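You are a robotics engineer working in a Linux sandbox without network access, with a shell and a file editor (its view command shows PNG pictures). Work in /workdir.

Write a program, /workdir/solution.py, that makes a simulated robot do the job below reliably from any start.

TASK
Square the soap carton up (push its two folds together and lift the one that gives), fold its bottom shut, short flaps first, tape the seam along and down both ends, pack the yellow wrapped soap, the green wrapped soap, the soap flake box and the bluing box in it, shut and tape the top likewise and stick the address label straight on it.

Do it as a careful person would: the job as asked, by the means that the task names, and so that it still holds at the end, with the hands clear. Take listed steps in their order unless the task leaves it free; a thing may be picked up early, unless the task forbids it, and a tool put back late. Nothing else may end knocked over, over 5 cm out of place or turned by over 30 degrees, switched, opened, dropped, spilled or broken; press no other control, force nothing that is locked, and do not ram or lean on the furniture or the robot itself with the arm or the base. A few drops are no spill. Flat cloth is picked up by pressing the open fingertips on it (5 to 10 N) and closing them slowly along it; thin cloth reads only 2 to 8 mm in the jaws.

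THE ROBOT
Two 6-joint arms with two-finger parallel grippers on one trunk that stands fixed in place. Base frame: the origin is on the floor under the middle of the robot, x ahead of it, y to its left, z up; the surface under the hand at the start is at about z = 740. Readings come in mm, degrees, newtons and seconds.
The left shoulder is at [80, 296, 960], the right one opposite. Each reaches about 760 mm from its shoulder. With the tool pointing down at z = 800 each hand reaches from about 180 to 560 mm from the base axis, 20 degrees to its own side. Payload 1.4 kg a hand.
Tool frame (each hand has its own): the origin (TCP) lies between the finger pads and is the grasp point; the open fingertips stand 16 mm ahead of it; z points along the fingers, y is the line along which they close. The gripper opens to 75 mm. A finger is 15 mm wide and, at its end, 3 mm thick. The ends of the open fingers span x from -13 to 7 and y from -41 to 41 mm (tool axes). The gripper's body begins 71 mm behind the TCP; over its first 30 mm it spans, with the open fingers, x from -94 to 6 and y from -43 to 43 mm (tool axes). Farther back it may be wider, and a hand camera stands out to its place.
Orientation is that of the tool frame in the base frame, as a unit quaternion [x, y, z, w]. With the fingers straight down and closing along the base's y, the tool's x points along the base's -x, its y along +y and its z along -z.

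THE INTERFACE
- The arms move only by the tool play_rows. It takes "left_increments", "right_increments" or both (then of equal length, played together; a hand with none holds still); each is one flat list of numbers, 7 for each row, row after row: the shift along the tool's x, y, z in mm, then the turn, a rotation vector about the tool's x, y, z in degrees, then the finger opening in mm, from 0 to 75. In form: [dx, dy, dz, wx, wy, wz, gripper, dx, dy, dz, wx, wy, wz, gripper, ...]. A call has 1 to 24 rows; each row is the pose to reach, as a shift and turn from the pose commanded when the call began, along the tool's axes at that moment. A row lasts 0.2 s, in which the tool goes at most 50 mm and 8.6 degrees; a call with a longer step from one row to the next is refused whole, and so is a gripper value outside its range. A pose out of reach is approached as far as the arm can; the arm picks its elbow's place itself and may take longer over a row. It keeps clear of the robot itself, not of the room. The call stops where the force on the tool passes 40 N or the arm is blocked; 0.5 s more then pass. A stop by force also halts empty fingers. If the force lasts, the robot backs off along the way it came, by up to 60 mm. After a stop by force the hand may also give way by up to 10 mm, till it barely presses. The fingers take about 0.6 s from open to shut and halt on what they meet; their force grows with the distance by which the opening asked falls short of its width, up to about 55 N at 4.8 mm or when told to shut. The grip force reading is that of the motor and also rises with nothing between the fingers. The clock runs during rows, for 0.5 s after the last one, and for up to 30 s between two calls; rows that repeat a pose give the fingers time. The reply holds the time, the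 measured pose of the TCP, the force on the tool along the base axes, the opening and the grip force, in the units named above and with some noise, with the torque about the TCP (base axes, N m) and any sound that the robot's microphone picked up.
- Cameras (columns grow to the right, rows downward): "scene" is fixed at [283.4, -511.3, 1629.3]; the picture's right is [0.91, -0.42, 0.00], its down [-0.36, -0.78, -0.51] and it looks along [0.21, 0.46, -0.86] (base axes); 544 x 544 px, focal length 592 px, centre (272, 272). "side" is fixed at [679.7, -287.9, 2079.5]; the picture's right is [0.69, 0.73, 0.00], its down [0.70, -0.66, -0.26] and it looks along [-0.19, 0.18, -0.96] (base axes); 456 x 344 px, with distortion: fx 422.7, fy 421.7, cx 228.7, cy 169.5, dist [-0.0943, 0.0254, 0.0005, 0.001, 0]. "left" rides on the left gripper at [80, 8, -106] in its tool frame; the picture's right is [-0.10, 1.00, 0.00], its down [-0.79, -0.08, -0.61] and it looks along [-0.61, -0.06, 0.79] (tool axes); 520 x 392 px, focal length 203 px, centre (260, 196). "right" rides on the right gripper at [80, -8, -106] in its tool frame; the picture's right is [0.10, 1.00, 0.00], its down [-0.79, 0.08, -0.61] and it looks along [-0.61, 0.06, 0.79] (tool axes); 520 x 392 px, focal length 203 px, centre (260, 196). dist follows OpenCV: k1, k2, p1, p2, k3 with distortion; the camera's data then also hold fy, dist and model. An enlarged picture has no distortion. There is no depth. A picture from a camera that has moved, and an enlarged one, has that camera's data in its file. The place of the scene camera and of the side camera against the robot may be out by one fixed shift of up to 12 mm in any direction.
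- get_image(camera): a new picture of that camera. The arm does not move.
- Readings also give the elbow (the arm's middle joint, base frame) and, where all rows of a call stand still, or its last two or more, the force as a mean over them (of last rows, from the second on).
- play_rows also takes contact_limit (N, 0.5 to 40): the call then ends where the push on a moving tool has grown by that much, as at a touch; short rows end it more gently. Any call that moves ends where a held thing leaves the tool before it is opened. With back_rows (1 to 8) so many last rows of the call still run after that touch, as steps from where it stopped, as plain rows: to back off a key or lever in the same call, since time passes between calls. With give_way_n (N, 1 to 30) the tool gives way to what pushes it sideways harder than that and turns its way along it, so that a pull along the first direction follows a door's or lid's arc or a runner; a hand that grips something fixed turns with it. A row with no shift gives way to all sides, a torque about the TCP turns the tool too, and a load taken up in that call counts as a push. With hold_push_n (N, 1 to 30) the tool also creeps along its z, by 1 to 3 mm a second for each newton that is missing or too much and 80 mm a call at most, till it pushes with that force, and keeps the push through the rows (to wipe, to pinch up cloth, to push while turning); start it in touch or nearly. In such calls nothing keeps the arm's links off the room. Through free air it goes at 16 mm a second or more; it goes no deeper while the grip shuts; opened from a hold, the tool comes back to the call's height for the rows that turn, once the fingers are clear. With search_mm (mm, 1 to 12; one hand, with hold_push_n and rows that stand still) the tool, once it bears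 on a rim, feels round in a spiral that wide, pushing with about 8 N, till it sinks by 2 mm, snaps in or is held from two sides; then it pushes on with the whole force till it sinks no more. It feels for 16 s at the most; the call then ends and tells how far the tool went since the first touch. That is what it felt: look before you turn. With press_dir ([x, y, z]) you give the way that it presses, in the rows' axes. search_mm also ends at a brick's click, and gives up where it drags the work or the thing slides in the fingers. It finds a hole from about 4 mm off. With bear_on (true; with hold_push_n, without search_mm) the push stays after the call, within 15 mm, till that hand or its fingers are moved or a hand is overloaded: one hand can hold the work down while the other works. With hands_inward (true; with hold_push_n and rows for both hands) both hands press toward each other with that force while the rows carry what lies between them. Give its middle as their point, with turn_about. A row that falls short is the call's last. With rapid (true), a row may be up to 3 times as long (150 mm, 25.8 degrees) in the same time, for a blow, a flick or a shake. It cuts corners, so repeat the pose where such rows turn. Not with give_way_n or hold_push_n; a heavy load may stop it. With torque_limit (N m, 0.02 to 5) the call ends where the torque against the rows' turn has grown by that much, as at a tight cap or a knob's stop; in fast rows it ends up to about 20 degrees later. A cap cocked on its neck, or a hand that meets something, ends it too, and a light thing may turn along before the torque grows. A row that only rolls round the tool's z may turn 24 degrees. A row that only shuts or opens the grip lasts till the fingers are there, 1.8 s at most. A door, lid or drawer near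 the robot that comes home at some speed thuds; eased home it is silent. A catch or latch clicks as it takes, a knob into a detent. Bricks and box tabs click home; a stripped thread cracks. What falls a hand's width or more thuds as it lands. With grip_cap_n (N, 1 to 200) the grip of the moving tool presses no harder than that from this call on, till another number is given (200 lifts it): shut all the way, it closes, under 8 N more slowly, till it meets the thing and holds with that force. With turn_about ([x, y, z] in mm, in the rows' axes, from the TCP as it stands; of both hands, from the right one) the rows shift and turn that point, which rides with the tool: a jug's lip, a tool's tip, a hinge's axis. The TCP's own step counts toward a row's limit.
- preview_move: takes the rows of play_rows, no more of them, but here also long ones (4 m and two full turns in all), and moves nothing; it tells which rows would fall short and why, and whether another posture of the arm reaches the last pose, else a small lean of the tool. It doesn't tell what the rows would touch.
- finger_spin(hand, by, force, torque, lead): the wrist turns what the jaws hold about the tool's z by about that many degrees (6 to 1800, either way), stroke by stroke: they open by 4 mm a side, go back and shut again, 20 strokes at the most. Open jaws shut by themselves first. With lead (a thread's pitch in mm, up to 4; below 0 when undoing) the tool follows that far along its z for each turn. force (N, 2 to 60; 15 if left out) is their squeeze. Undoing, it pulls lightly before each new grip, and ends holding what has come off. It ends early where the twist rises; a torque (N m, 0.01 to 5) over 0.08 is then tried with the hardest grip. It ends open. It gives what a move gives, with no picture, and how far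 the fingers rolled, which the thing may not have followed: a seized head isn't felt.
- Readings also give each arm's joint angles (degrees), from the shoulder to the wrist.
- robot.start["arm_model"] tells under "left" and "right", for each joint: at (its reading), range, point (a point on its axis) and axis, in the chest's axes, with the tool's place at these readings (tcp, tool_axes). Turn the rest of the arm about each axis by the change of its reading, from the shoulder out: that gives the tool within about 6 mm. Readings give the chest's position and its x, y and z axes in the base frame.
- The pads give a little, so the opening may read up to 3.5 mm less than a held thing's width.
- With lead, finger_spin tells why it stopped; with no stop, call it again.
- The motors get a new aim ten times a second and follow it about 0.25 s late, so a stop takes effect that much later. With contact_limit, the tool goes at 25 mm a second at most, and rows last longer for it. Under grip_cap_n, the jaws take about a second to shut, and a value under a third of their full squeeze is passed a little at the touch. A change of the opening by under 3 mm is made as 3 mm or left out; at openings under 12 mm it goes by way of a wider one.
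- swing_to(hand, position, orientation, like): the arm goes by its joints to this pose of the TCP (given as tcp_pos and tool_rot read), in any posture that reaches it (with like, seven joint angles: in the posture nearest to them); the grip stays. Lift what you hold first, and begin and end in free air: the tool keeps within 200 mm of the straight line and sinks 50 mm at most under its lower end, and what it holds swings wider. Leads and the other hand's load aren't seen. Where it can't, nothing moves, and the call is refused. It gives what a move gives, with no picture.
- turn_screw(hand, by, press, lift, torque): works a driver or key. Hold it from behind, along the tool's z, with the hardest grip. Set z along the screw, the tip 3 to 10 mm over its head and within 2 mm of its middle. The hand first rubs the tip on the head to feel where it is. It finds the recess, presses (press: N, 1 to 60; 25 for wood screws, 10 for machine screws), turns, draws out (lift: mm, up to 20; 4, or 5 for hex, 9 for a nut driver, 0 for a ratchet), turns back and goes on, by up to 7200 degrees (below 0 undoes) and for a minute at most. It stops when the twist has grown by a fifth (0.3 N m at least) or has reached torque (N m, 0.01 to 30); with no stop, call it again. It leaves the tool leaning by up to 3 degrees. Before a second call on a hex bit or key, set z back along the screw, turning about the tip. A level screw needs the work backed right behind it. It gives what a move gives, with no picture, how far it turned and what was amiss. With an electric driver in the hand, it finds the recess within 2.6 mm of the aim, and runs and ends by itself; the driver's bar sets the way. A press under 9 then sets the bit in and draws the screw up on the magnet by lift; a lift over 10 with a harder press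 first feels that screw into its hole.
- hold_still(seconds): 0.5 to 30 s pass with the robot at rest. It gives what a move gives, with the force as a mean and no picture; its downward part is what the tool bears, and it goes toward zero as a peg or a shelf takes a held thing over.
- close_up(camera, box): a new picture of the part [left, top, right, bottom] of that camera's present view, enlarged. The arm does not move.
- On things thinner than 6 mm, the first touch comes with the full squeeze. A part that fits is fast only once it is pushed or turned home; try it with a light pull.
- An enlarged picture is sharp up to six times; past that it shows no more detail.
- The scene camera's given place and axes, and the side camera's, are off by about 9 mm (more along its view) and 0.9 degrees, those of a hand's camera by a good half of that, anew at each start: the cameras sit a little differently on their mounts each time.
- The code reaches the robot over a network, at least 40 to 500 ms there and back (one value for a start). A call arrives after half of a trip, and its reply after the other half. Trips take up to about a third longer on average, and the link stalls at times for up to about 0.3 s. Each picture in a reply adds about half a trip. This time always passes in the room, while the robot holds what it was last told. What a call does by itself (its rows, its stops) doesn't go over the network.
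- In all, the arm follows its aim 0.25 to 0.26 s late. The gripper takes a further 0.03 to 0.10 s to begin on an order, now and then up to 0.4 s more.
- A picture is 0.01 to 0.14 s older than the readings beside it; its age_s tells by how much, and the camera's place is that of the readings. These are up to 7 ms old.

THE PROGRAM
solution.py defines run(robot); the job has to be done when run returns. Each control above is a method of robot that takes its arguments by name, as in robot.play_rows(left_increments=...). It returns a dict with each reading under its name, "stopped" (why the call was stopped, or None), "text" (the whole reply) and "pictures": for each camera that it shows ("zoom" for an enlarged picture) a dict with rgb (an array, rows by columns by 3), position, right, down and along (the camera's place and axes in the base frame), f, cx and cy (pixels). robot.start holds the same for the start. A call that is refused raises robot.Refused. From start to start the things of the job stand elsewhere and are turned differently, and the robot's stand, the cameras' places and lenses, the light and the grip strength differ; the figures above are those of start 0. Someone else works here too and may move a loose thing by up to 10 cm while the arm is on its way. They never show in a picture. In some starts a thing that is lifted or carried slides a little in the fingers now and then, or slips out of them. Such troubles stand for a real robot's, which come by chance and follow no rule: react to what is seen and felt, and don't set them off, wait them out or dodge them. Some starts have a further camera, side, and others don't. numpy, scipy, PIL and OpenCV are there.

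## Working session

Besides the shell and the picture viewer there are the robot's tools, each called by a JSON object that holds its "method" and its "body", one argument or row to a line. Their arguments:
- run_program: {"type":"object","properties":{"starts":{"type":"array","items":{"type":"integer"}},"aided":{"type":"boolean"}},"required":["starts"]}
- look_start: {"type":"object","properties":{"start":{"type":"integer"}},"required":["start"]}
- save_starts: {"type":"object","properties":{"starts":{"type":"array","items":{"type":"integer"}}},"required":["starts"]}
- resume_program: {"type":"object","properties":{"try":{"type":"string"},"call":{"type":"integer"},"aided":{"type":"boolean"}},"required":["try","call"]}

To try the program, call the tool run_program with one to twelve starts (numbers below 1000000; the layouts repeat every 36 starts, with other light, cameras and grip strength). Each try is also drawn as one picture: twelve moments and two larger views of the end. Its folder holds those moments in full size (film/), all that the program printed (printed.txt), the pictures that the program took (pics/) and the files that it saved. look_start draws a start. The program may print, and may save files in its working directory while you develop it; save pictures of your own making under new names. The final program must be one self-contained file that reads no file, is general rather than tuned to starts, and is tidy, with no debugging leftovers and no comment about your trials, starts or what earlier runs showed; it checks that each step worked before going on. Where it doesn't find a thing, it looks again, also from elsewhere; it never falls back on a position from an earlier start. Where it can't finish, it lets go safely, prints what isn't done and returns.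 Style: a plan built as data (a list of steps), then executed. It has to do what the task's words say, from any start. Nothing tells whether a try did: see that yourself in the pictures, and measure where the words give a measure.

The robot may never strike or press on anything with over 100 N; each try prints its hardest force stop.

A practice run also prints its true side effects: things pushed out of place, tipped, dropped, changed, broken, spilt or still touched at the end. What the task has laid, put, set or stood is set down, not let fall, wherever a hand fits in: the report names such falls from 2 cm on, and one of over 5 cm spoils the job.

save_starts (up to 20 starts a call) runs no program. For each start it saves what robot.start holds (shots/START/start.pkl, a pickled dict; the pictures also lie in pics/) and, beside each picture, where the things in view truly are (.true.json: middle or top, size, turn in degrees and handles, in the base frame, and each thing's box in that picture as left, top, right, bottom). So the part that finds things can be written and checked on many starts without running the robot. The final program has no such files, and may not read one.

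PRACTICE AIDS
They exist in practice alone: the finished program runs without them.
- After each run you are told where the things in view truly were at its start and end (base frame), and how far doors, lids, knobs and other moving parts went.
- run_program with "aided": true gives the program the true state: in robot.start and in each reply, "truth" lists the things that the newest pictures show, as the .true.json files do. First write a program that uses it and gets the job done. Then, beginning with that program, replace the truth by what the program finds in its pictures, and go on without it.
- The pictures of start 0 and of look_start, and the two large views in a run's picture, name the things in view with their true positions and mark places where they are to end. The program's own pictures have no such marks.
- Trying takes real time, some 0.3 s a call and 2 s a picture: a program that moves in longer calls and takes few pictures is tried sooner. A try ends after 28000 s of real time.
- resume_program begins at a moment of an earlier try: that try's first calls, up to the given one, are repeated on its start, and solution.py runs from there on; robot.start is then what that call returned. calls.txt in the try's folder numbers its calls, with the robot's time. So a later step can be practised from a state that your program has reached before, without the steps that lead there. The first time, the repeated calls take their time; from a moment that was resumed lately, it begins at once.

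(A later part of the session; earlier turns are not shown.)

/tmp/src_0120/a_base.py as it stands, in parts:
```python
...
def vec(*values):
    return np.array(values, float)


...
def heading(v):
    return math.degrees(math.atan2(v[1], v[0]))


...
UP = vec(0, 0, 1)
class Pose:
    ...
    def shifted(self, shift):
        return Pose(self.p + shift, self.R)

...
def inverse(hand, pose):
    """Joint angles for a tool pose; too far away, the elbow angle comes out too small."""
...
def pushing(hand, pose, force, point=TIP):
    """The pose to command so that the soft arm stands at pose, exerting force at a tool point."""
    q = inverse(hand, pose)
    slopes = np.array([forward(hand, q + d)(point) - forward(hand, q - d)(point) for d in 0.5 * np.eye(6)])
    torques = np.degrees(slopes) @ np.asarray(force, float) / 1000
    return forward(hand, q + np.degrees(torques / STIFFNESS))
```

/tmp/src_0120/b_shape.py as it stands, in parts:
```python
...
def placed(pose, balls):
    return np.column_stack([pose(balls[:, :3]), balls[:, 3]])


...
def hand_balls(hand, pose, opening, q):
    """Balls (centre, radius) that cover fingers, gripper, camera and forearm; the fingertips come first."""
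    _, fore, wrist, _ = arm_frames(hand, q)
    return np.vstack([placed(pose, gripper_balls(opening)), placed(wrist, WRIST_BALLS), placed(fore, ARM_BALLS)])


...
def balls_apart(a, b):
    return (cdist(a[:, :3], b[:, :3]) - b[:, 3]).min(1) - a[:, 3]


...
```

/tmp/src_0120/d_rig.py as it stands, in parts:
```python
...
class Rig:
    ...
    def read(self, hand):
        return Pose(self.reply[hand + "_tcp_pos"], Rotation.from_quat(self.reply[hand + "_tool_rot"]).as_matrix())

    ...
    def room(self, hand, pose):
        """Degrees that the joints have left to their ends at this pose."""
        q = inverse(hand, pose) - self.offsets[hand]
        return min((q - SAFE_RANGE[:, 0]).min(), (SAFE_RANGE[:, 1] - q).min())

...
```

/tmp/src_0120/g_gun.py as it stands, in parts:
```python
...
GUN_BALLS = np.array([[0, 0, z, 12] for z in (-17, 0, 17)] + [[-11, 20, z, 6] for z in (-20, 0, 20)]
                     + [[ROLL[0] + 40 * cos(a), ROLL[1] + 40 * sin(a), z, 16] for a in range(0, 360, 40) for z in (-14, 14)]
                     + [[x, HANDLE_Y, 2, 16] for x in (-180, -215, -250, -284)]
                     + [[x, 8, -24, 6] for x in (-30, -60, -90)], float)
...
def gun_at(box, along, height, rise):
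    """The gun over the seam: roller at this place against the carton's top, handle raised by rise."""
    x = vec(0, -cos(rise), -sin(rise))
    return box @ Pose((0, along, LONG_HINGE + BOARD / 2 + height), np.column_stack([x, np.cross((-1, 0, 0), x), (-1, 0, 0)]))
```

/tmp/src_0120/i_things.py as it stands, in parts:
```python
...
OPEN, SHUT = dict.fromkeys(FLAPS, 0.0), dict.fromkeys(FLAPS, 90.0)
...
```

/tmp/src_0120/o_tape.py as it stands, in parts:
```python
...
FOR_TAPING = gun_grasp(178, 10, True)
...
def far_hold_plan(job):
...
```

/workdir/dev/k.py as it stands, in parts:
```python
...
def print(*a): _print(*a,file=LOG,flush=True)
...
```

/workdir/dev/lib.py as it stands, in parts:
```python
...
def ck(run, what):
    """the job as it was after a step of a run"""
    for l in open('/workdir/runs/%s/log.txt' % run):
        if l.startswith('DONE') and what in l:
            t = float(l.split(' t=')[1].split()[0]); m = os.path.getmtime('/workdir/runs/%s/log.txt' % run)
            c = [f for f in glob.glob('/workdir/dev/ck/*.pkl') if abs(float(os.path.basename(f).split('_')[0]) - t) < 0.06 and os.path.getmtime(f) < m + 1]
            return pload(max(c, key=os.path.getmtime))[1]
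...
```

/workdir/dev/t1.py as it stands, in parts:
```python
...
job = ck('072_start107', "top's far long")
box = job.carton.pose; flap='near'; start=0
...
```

```bash
cd /workdir && export OMP_NUM_THREADS=1 OPENBLAS_NUM_THREADS=1; cat > /tmp/t.py <<'EOF'
exec(open('/workdir/dev/lib.py').read())
log = lambda *a: None
for r in sorted(glob.glob('/workdir/runs/07[34]_*')):
  for step in ("bottom's near", "top's near"):
    try: job = ck(os.path.basename(r), step); box = job.carton.pose
    except Exception: continue
    job.carton.upper = dict(SHUT)
    hold = far_hold_plan(job); x = hold.args[1]
    p = hold(); q = inverse('left', p); LB = hand_balls('left', p, 0, q)
    pc = pushing('left', p, -9 * UP); LC = hand_balls('left', pc, 0, inverse('left', pc))
    out = []
    for place in ((123, 12, 46), (136, -56, 42), (160, -53, 55), (170, -20, 55), (180, 17, 55), (172, 40, 67), (165, 62, 80), (110, 65, 85), (60, 67, 90)):
        g = gun_at(box, *place); pr = g @ FOR_TAPING; RB = hand_balls('right', pr, 22, inverse('right', pr))
        out.append('%.0f/%.0f' % (balls_apart(RB, LB).min(), balls_apart(placed(g, GUN_BALLS), LB).min()))
    print(r[-3:], step[0], box.p[:2].round(), '%.0f' % (heading(box.R[:, 1]) - 90), x.round(), 'room', ' '.join('%.0f' % job.rig.room('left', P) for P in (hold(), hold(20), hold(20).shifted(box.R @ vec(0, 30, 20)))), ' '.join(out))
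EOF
python3 /tmp/t.py | cut -c1-200
```

```text
109 b [ 416. -179.] 33 [ 61.  42.  41. -58.] room 14 8 20 77/58 66/29 69/50 68/51 69/51 84/56 114/59 149/67 179/64
109 t [ 415. -194.] 36 [ 60.  40.  40. -60.] room 31 29 35 98/55 72/50 77/49 94/49 82/50 97/53 113/57 145/66 174/62
117 b [ 418. -169.] 35 [ 60.  40.  40. -60.] room 21 16 26 76/55 72/37 74/50 68/50 71/50 83/53 110/57 143/66 173/63
117 t [ 423. -184.] 35 [ 60.  40.  40. -60.] room 25 23 31 82/52 72/50 77/49 77/46 67/42 89/53 107/57 141/66 173/62
118 b [ 424. -174.] 34 [ 61.  41.  40. -58.] room 14 9 21 77/54 69/31 71/48 69/48 71/48 82/52 111/56 145/66 175/63
118 t [ 437. -184.] 35 [ 60.  40.  40. -60.] room 18 16 29 78/51 72/50 77/49 72/45 66/46 86/53 107/57 141/66 173/62
119 b [ 429. -174.] 34 [ 64.  42.  43. -58.] room 15 10 22 77/58 66/30 70/49 68/49 70/50 84/55 115/59 151/67 181/65
119 t [ 437. -186.] 31 [ 69.  50.  47. -42.] room 13 13 21 72/55 68/35 71/47 64/46 67/48 92/56 124/60 169/70 200/64
120 b [ 423. -173.] 34 [ 61.  42.  41. -59.] room 14 9 21 77/57 67/30 70/50 68/51 70/51 83/55 112/59 147/67 177/64
120 t [ 428. -200.] 38 [ 60.  40.  40. -60.] room 29 27 33 102/55 72/50 77/49 99/49 90/50 101/53 116/57 148/66 174/62
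121 b [ 423. -175.] 34 [ 62.  42.  42. -58.] room 15 9 21 77/58 66/30 69/51 68/51 69/51 84/56 114/59 149/67 180/64
121 t [ 428. -190.] 34 [ 60.  40.  40. -60.] room 18 16 29 76/50 72/50 77/49 70/43 65/45 85/53 106/57 141/66 172/62
122 b [ 431. -171.] 33 [ 68.  45.  44. -57.] room 13 9 20 75/60 60/25 66/50 65/52 66/53 85/60 118/64 157/68 188/65
122 t [ 442. -186.] 38 [ 60.  40.  40. -60.] room 26 24 34 97/55 72/50 77/49 91/49 82/50 96/53 113/57 145/66 174/62
123 b [ 412. -172.] 33 [ 64.  44.  40. -57.] room 14 9 20 75/58 66/28 68/47 67/53 67/53 85/57 113/61 150/68 181/65
123 t [ 422. -192.] 37 [ 60.  40.  40. -60.] room 29 27 34 96/55 72/50 77/49 91/49 80/50 96/53 112/57 145/66 174/62
124 b [ 429. -172.] 32 [ 71.  46.  45. -48.] room 14 10 21 76/56 59/25 66/46 67/46 66/47 89/54 122/59 164/68 192/65
124 t [ 435. -194.] 35 [ 60.  40.  40. -60.] room 18 15 29 85/55 72/50 77/49 79/49 73/50 89/53 110/57 143/66 174/62
125 b [ 414. -182.] 33 [ 60.  40.  40. -60.] room 14 9 21 78/54 70/32 72/49 69/49 71/49 82/53 109/56 142/66 172/62
125 t [ 420. -175.] 37 [ 60.  40.  40. -60.] room 33 33 32 94/55 72/50 77/49 90/49 76/46 95/53 110/57 142/66 174/62
126 b [ 424. -174.] 34 [ 61.  42.  41. -59.] room 14 9 21 77/57 67/30 69/50 68/51 69/51 83/55 113/59 148/67 179/64
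126 t [ 424. -179.] 33 [ 61.  40.  41. -60.] room 21 19 31 68/41 71/49 77/47 63/34 55/34 81/53 101/57 139/66 172/63
127 b [ 422. -178.] 34 [ 60.  40.  40. -60.] room 14 9 21 78/55 69/32 71/49 69/49 71/49 81/53 110/56 143/66 172/62
128 b [ 427. -190.] 34 [ 62.  39.  42. -60.] room 14 9 21 85/54 69/39 75/46 76/46 75/47 85/52 113/56 146/65 175/63
129 b [ 403. -181.] 39 [ 60.  40.  40. -60.] room 36 35 35 102/55 72/50 77/49 99/49 98/50 102/53 121/57 151/66 174/62
129 t [ 423. -177.] 35 [ 60.  40.  40. -60.] room 27 25 32 81/49 72/50 77/49 76/44 65/39 88/53 105/57 140/66 172/62
130 b [ 439. -168.] 33 [ 69.  47.  46. -53.] room 15 11 19 77/62 60/27 67/51 68/51 67/53 90/60 123/64 165/70 194/65
130 t [ 447. -185.] 36 [ 60.  40.  40. -60.] room 14 12 26 77/53 71/49 77/49 71/46 67/49 85/53 108/56 142/66 173/62
131 b [ 414. -180.] 35 [ 60.  40.  40. -60.] room 20 16 26 83/55 72/44 77/49 75/49 78/50 86/53 112/57 144/66 173/62
132 b [ 414. -176.] 34 [ 60.  40.  40. -60.] room 17 13 24 77/55 72/34 73/50 69/50 71/50 82/53 110/57 143/66 173/63
133 b [ 442. -180.] 31 [209.  17.  20.   9.] room 4 -8 8 54/-20 45/16 50/20 46/-0 49/-15 57/-17 63/-19 67/3 106/60
133 t [ 434. -210.] 33 [ 62.  39.  42. -60.] room 14 12 27 83/54 69/46 76/46 76/46 72/47 87/52 110/56 145/64 175/63
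134 b [ 404. -180.] 34 [ 60.  40.  40. -60.] room 23 19 28 79/55 72/42 77/49 71/49 74/50 84/53 110/57 143/66 173/62
134 t [ 416. -199.] 39 [ 60.  40.  40. -60.] room 36 35 36 102/55 72/50 77/49 99/49 98/50 106/53 118/57 149/66 174/62
```

```bash
cd /workdir && wc -l src/*.py && cat dev/ed.py
```

```text
   175 src/a_base.py
    68 src/b_shape.py
   238 src/c_calib.py
   165 src/d_rig.py
   183 src/e_plan.py
    52 src/f_carton.py
    20 src/g_gun.py
   166 src/h_see.py
   215 src/i_things.py
   198 src/j_job.py
   291 src/k_goods.py
   217 src/l_square.py
   138 src/m_turn.py
   187 src/n_flaps.py
   233 src/o_tape.py
   109 src/p_label.py
    94 src/y_run.py
  2749 total
def sub(p, a, b, n=1):
    s=open(p).read(); assert s.count(a)>=1, (p,a); open(p,'w').write(s.replace(a,b) if n==0 else s.replace(a,b,n))
def between(p, a, b, new):
    s=open(p).read(); i=s.index(a); j=s.index(b,i+1) if b else len(s); open(p,'w').write(s[:i]+new+s[j:])
A,B,C,D,E,F,G,H,I,J,K,L,M,N,O,P,Y=['/workdir/src/%s.py'%n for n in 'a_base b_shape c_calib d_rig e_plan f_carton g_gun h_see i_things j_job k_goods l_square m_turn n_flaps o_tape p_label y_run'.split()]
```

```bash
cd /workdir && cat src/a_base.py src/d_rig.py
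```

```text
import functools
import itertools
import math
import re

import cv2
import numpy as np
from scipy.spatial.distance import cdist
from scipy.spatial.transform import Rotation

HANDS = ("left", "right")
CAMERAS = ("scene", *HANDS)
OTHER = {"left": "right", "right": "left"}
TABLE = 740.0


# ---------------------------------------------------------------- geometry

def vec(*values):
    return np.array(values, float)


def unit(v):
    return np.asarray(v, float) / np.linalg.norm(v)


def turn(rotvec):
    """Rotation matrix of a rotation vector in degrees."""
    return cv2.Rodrigues(np.radians(np.asarray(rotvec, float)))[0]


def turn_of(matrix):
    return np.degrees(Rotation.from_matrix(matrix).as_rotvec())


def cos(angle):
    return math.cos(math.radians(angle))


def sin(angle):
    return math.sin(math.radians(angle))


def rx(a):
    return np.array([[1, 0, 0], [0, cos(a), -sin(a)], [0, sin(a), cos(a)]])


def ry(a):
    return np.array([[cos(a), 0, sin(a)], [0, 1, 0], [-sin(a), 0, cos(a)]])


def rz(a):
    return np.array([[cos(a), -sin(a), 0], [sin(a), cos(a), 0], [0, 0, 1]])


def heading(v):
    return math.degrees(math.atan2(v[1], v[0]))


def wrap(angle, period=360.0):
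    return (angle + period / 2) % period - period / 2


def limited(value, bound):
    """The value, eased so that it stays within the bound either way."""
    return bound * np.tanh(value / bound)


def tool_axes(z, x):
    """Tool frame with the fingers along z and its x as near to x as can be."""
    z = unit(z)
    x = unit(np.asarray(x, float) - z * np.dot(z, x))
    return np.column_stack([x, np.cross(z, x), z])


DOWN = ry(180)
UP = vec(0, 0, 1)


class Pose:
    """A place p and axes R; pose @ pose chains, pose(points) maps points."""

    def __init__(self, p=(0, 0, 0), R=np.eye(3)):
        self.p, self.R = np.array(p, float), np.array(R, float)

    def __matmul__(self, other):
        return Pose(self(other.p), self.R @ other.R)

    def __call__(self, points):
        return np.asarray(points, float) @ self.R.T + self.p

    def inv(self):
        return Pose(-self.R.T @ self.p, self.R.T)

    def shifted(self, shift):
        return Pose(self.p + shift, self.R)

    def backed(self, distance):
        return self.shifted(-distance * self.R[:, 2])

    def towards(self, other, share):
        twist = turn_of(self.R.T @ other.R)
        return Pose(self.p + share * (other.p - self.p), self.R @ turn(share * twist))

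    def gap(self, other):
        return np.linalg.norm(other.p - self.p), np.linalg.norm(turn_of(self.R.T @ other.R))


# ---------------------------------------------------------------- the arms

SIDE = {"left": -1, "right": 1}
SAFE_RANGE = np.array([[-100, 120], [-60, 110], [32, 168], [-86, 86], [5, 175], [-116, 116.0]])
UPPER_ARM, FOREARM, WRIST = vec(0, 0, 264), vec(-60, 0, 245), vec(0, 0, 73.9)
WRIST_TO_TCP = vec(44, 0, 166.4)


def arm_base(hand):
    return vec(60, -300 * SIDE[hand], 960)


def arm_frames(hand, q):
    """Frames of upper arm, forearm, wrist link and tool for six joint angles."""
    s = SIDE[hand]
    upper = Pose(arm_base(hand), rz(s * q[0])) @ Pose((20, 0, 0), ry(q[1]))
    fore = upper @ Pose(UPPER_ARM, ry(q[2]))
    wrist = fore @ Pose(FOREARM, ry(q[3]))
    tool = wrist @ Pose(WRIST, rx(s * (q[4] - 90)) @ rz(s * q[5])) @ Pose(WRIST_TO_TCP)
    return upper, fore, wrist, tool


def forward(hand, q):
    return arm_frames(hand, q)[-1]


def inverse(hand, pose):
    """Joint angles for a tool pose; too far away, the elbow angle comes out too small."""
    s = SIDE[hand]
    centre = pose(-WRIST_TO_TCP) - arm_base(hand)
    yaw = heading(centre)
    local = rz(-yaw) @ pose.R
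    lean = math.degrees(math.asin(min(1, max(-1, -local[1, 2]))))
    pitch = wrap(heading(local[[2, 0], 2]) - 135) + 135
    roll = heading(((ry(pitch) @ rx(lean)).T @ local)[:, 0])
    out = math.hypot(centre[0], centre[1]) - 20 - WRIST[2] * sin(pitch)
    up = centre[2] - WRIST[2] * cos(pitch)
    a, b = UPPER_ARM[2], math.hypot(FOREARM[0], FOREARM[2])
    bend_cos = (out ** 2 + up ** 2 - a * a - b * b) / (2 * a * b)
    bend = math.degrees(math.acos(min(1, max(-1, bend_cos))))
    shoulder = heading((up, out)) - heading((a + b * cos(bend), b * sin(bend)))
    elbow = bend + heading((FOREARM[2], -FOREARM[0])) - 100 * max(0.0, bend_cos - 1)
    return vec(s * yaw, shoulder, elbow, pitch - shoulder - elbow, 90 + s * lean, s * roll)


def sag(q):
    """How far the joints give under the arm's own weight, beyond their readings."""
    pitch = q[1] + q[2] + q[3]
    hang = 0.9 * sin(pitch) * cos(q[4] - 90) + 0.5 * sin(pitch) - 0.22 * cos(pitch)
    lean = 0.5 * cos(pitch) * -sin(q[4] - 90)
    fore = 3.2 * sin(q[1] + q[2] - 14) + hang
    upper = 8.0 * sin(q[1]) + fore
    return vec(0, 0.04 * upper, 0.04 * fore, 0.45 * hang + 0.14 * np.tanh(hang / 0.05),
               0.45 * lean + 0.14 * np.tanh(lean / 0.05), 0)


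FRICTION = vec(0.22, 0.52, 0.55, 0.38, 0.45, 0.42)
STIFFNESS = vec(80, 80, 80, 10, 10, 10)
TIP = vec(0, 0, 15)


def pushing(hand, pose, force, point=TIP):
    """The pose to command so that the soft arm stands at pose, exerting force at a tool point."""
    q = inverse(hand, pose)
    slopes = np.array([forward(hand, q + d)(point) - forward(hand, q - d)(point) for d in 0.5 * np.eye(6)])
    torques = np.degrees(slopes) @ np.asarray(force, float) / 1000
    return forward(hand, q + np.degrees(torques / STIFFNESS))

# ---------------------------------------------------------------- moving

class Trouble(Exception):
    """A step did not work out."""


def in_steps(start, goals, step, spin):
    """Rows of poses, by hand, through the goals, no more than step mm and spin degrees apart."""
    rows = []
    for goal in goals:
        far, turned = np.max([start[h].gap(goal[h]) for h in goal], axis=0)
        count = max(1, int(np.ceil(max(far / step, turned / spin) - 1e-6)))
        rows += [{h: start[h].towards(goal[h], (i + 1) / count) for h in goal} for i in range(count)]
        start = goal
    return rows


class Rig:
    """The robot in true coordinates: corrects readings and commands by the calibration."""

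    def __init__(self, robot):
        self.robot, self.reply = robot, robot.start
        self.offsets = {h: np.zeros(6) for h in HANDS}
        self.told = {h: self.read(h) for h in HANDS}
        self.aim = {h: self.pose(h) for h in HANDS}
        self.lead = {h: np.zeros(6) for h in HANDS}
        self.led = {h: inverse(h, self.aim[h]) for h in HANDS}
        self.grip = {h: float(np.clip(round(self.opening(h)), 0, 75)) for h in HANDS}
        self.nominal_mounts = {h: Pose((80, -8 * SIDE[h], -106), tool_axes(
            (-0.6097, 0.0597 * SIDE[h], 0.7902), (0.0974 * SIDE[h], 0.9953, 0))) for h in HANDS}
        self.mounts = dict(self.nominal_mounts)
        self.scene = View(robot.start["pictures"]["scene"], "scene")
        self.casts = dict.fromkeys(CAMERAS, np.zeros(3))
        self.held, self.unsure, self.heard = dict.fromkeys(HANDS, NOTHING), set(), []

    def read(self, hand):
        return Pose(self.reply[hand + "_tcp_pos"], Rotation.from_quat(self.reply[hand + "_tool_rot"]).as_matrix())

    def opening(self, hand):
        return self.reply[hand + "_opening"]

    def to_true(self, hand, pose):
        q = inverse(hand, pose)
        return forward(hand, q + sag(q) + self.offsets[hand])

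    def pose(self, hand):
        return self.to_true(hand, self.read(hand))

    def room(self, hand, pose):
        """Degrees that the joints have left to their ends at this pose."""
        q = inverse(hand, pose) - self.offsets[hand]
        return min((q - SAFE_RANGE[:, 0]).min(), (SAFE_RANGE[:, 1] - q).min())

    def adopt(self, calibration):
        self.offsets, self.mounts = calibration["offsets"], calibration["mounts"]
        self.scene.pose = nudged(self.scene.told, calibration["scene"])
        self.aim = {h: forward(h, self.led[h] + self.offsets[h]) for h in HANDS}

    def balls(self, hand):
        """Balls that cover the whole arm as it stands, with what it holds."""
        pose = self.pose(hand)
        q = inverse(hand, pose)
        return np.vstack([hand_balls(hand, pose, round(self.opening(hand)), q),
                          placed(arm_frames(hand, q)[0], UPPER_BALLS), placed(pose, self.held[hand])])

    def look(self, camera, box=None):
        if box is None:
            picture = self.robot.get_image(camera=camera)["pictures"][camera]
        else:
            picture = self.robot.close_up(camera=camera, box=[int(v) for v in box])["pictures"]["zoom"]
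        view = View(picture, camera, self.scene.pose)
        if camera in HANDS:
            tool = view.told @ self.nominal_mounts[camera].inv()
            view.joints = inverse(camera, tool)
            view.pose = self.to_true(camera, tool) @ self.mounts[camera]
        view.cast = self.casts[camera]
        view.mask_out(np.vstack([self.balls(h) for h in HANDS]))
        return view

    def look_at(self, place, size, cameras=CAMERAS):
        """Views of the space this wide around a place, from those of the cameras that have it before them."""
        views = []
        for camera in cameras:
            if camera in HANDS:
                pose, f, frame = self.pose(camera) @ self.mounts[camera], 203, vec(520, 392)
            else:
                pose, f, frame = self.scene.pose, self.scene.f, 2 * self.scene.centre
            local = pose.inv()(place)
            depth = max(local[2], 1)
            middle, half = frame / 2 + f * local[:2] / depth, frame / frame[1] * f * size / 2 / depth
            if local[2] > 40 and (np.abs(middle - frame / 2) < frame / 2 + 0.4 * half).all():
                low = np.clip(middle - half, 0, frame - 2 * half)
                views.append(self.look(camera, (*low, *low + 2 * half) if half[1] < 0.4 * frame[1] else None))
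        return views

    def command(self, hand, pose):
        """The pose to ask for, with the joints led on by as much as their friction holds them back."""
        q = inverse(hand, pose) - self.offsets[hand]
        self.lead[hand] = np.clip(self.lead[hand] + 2.5 * (q - self.led[hand]), -FRICTION, FRICTION)
        self.led[hand] = q
        return forward(hand, np.clip(q - sag(q) + self.lead[hand], SAFE_RANGE[:, 0], SAFE_RANGE[:, 1]))

    def follow(self, paths, grips=None, step=35.0, spin=7.0, rest=0, may_stop=False, **options):
        """Leads one or both hands through lists of poses in step."""
        grips = {h: float((grips or {}).get(h, self.grip[h])) for h in paths}
        goals = [{h: path[min(k, len(path) - 1)] for h, path in paths.items()}
                 for k in range(max(len(path) for path in paths.values()))]
        goals = in_steps(self.aim, goals, step, spin)
        rows = in_steps(self.told, [{h: self.command(h, goal[h]) for h in paths} for goal in goals], 49.5, 8.5)
        rows += [rows[-1]] * rest
        self.grip.update(grips)
        for first in range(0, len(rows), 24):
            chunk, increments = rows[first:first + 24], {}
            for h in paths:
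                shifts = [self.told[h].inv() @ row[h] for row in chunk]
                increments[h + "_increments"] = [float(v) for s in shifts for v in (*s.p, *turn_of(s.R), grips[h])]
            self.reply = self.robot.play_rows(**increments, **options)
            self.heard += re.findall(r"\w+", " ".join(re.findall(r"heard: (.*)", self.reply["text"])))
            short = re.search(r"(\w+) hand out of reach.*?row (\d+)", self.reply["text"])
            stopped = self.reply["stopped"] or short and short[0]
            if stopped: log('STOP', [l for l in self.reply["text"].split(chr(10)) if not l.startswith(('left_', 'right_', 'chest', 'time')) and 'allow a turn' not in l])  # DEV
            for h in paths:
                self.told[h], self.aim[h] = chunk[int(short[2]) - 1 if short else -1][h], goals[-1][h]
                dev_lag(self, h)  # DEV
                if stopped:
                    self.aim[h] = self.to_true(h, self.told[h])
                if self.reply["stopped"] or short and short[1] == h:
                    self.told[h], self.aim[h] = self.read(h), self.pose(h)
                    self.unsure.add(h)
            if stopped and may_stop:
                return
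            if stopped:
                raise Trouble(f"stopped: {stopped}")

    def both(self, pairs, **options):
        """Leads both hands through a list of poses by hand."""
        self.follow({h: [pair[h] for pair in pairs] for h in HANDS}, **options)

    def wait(self, seconds):
        self.reply = self.robot.hold_still(seconds=seconds)

    def resync(self, hand):
        """In free air: sets the commanded pose anew, which a call that ended early leaves in doubt."""
        self.aim[hand] = self.pose(hand)
        self.told[hand] = told = self.command(hand, self.aim[hand])
        self.reply = self.robot.swing_to(hand=hand, position=told.p.tolist(), like=self.reply[hand + "_joint angles"],
                                         orientation=Rotation.from_matrix(told.R).as_quat().tolist())
        self.unsure.discard(hand)

    def go(self, hand, *poses, grip=None, **options):
        self.follow({hand: poses}, None if grip is None else {hand: grip}, **options)

    def set_grip(self, hand, grip, rest=3, **options):
        self.go(hand, self.aim[hand], grip=grip, rest=rest, **options)

    def settle(self, hand, goal, within=1.5, tries=3):
        """Moves the command on until the hand itself stands at the goal."""
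        for _ in range(tries):
            at = self.pose(hand)
            far, turned = at.gap(goal)
            aim = self.aim[hand]
            if max(far, turned) < within or aim.gap(at)[0] > 30:
                break
            self.go(hand, Pose(aim.p + 0.9 * (goal.p - at.p), turn(0.9 * turn_of(goal.R @ at.R.T)) @ aim.R), rest=1)
```

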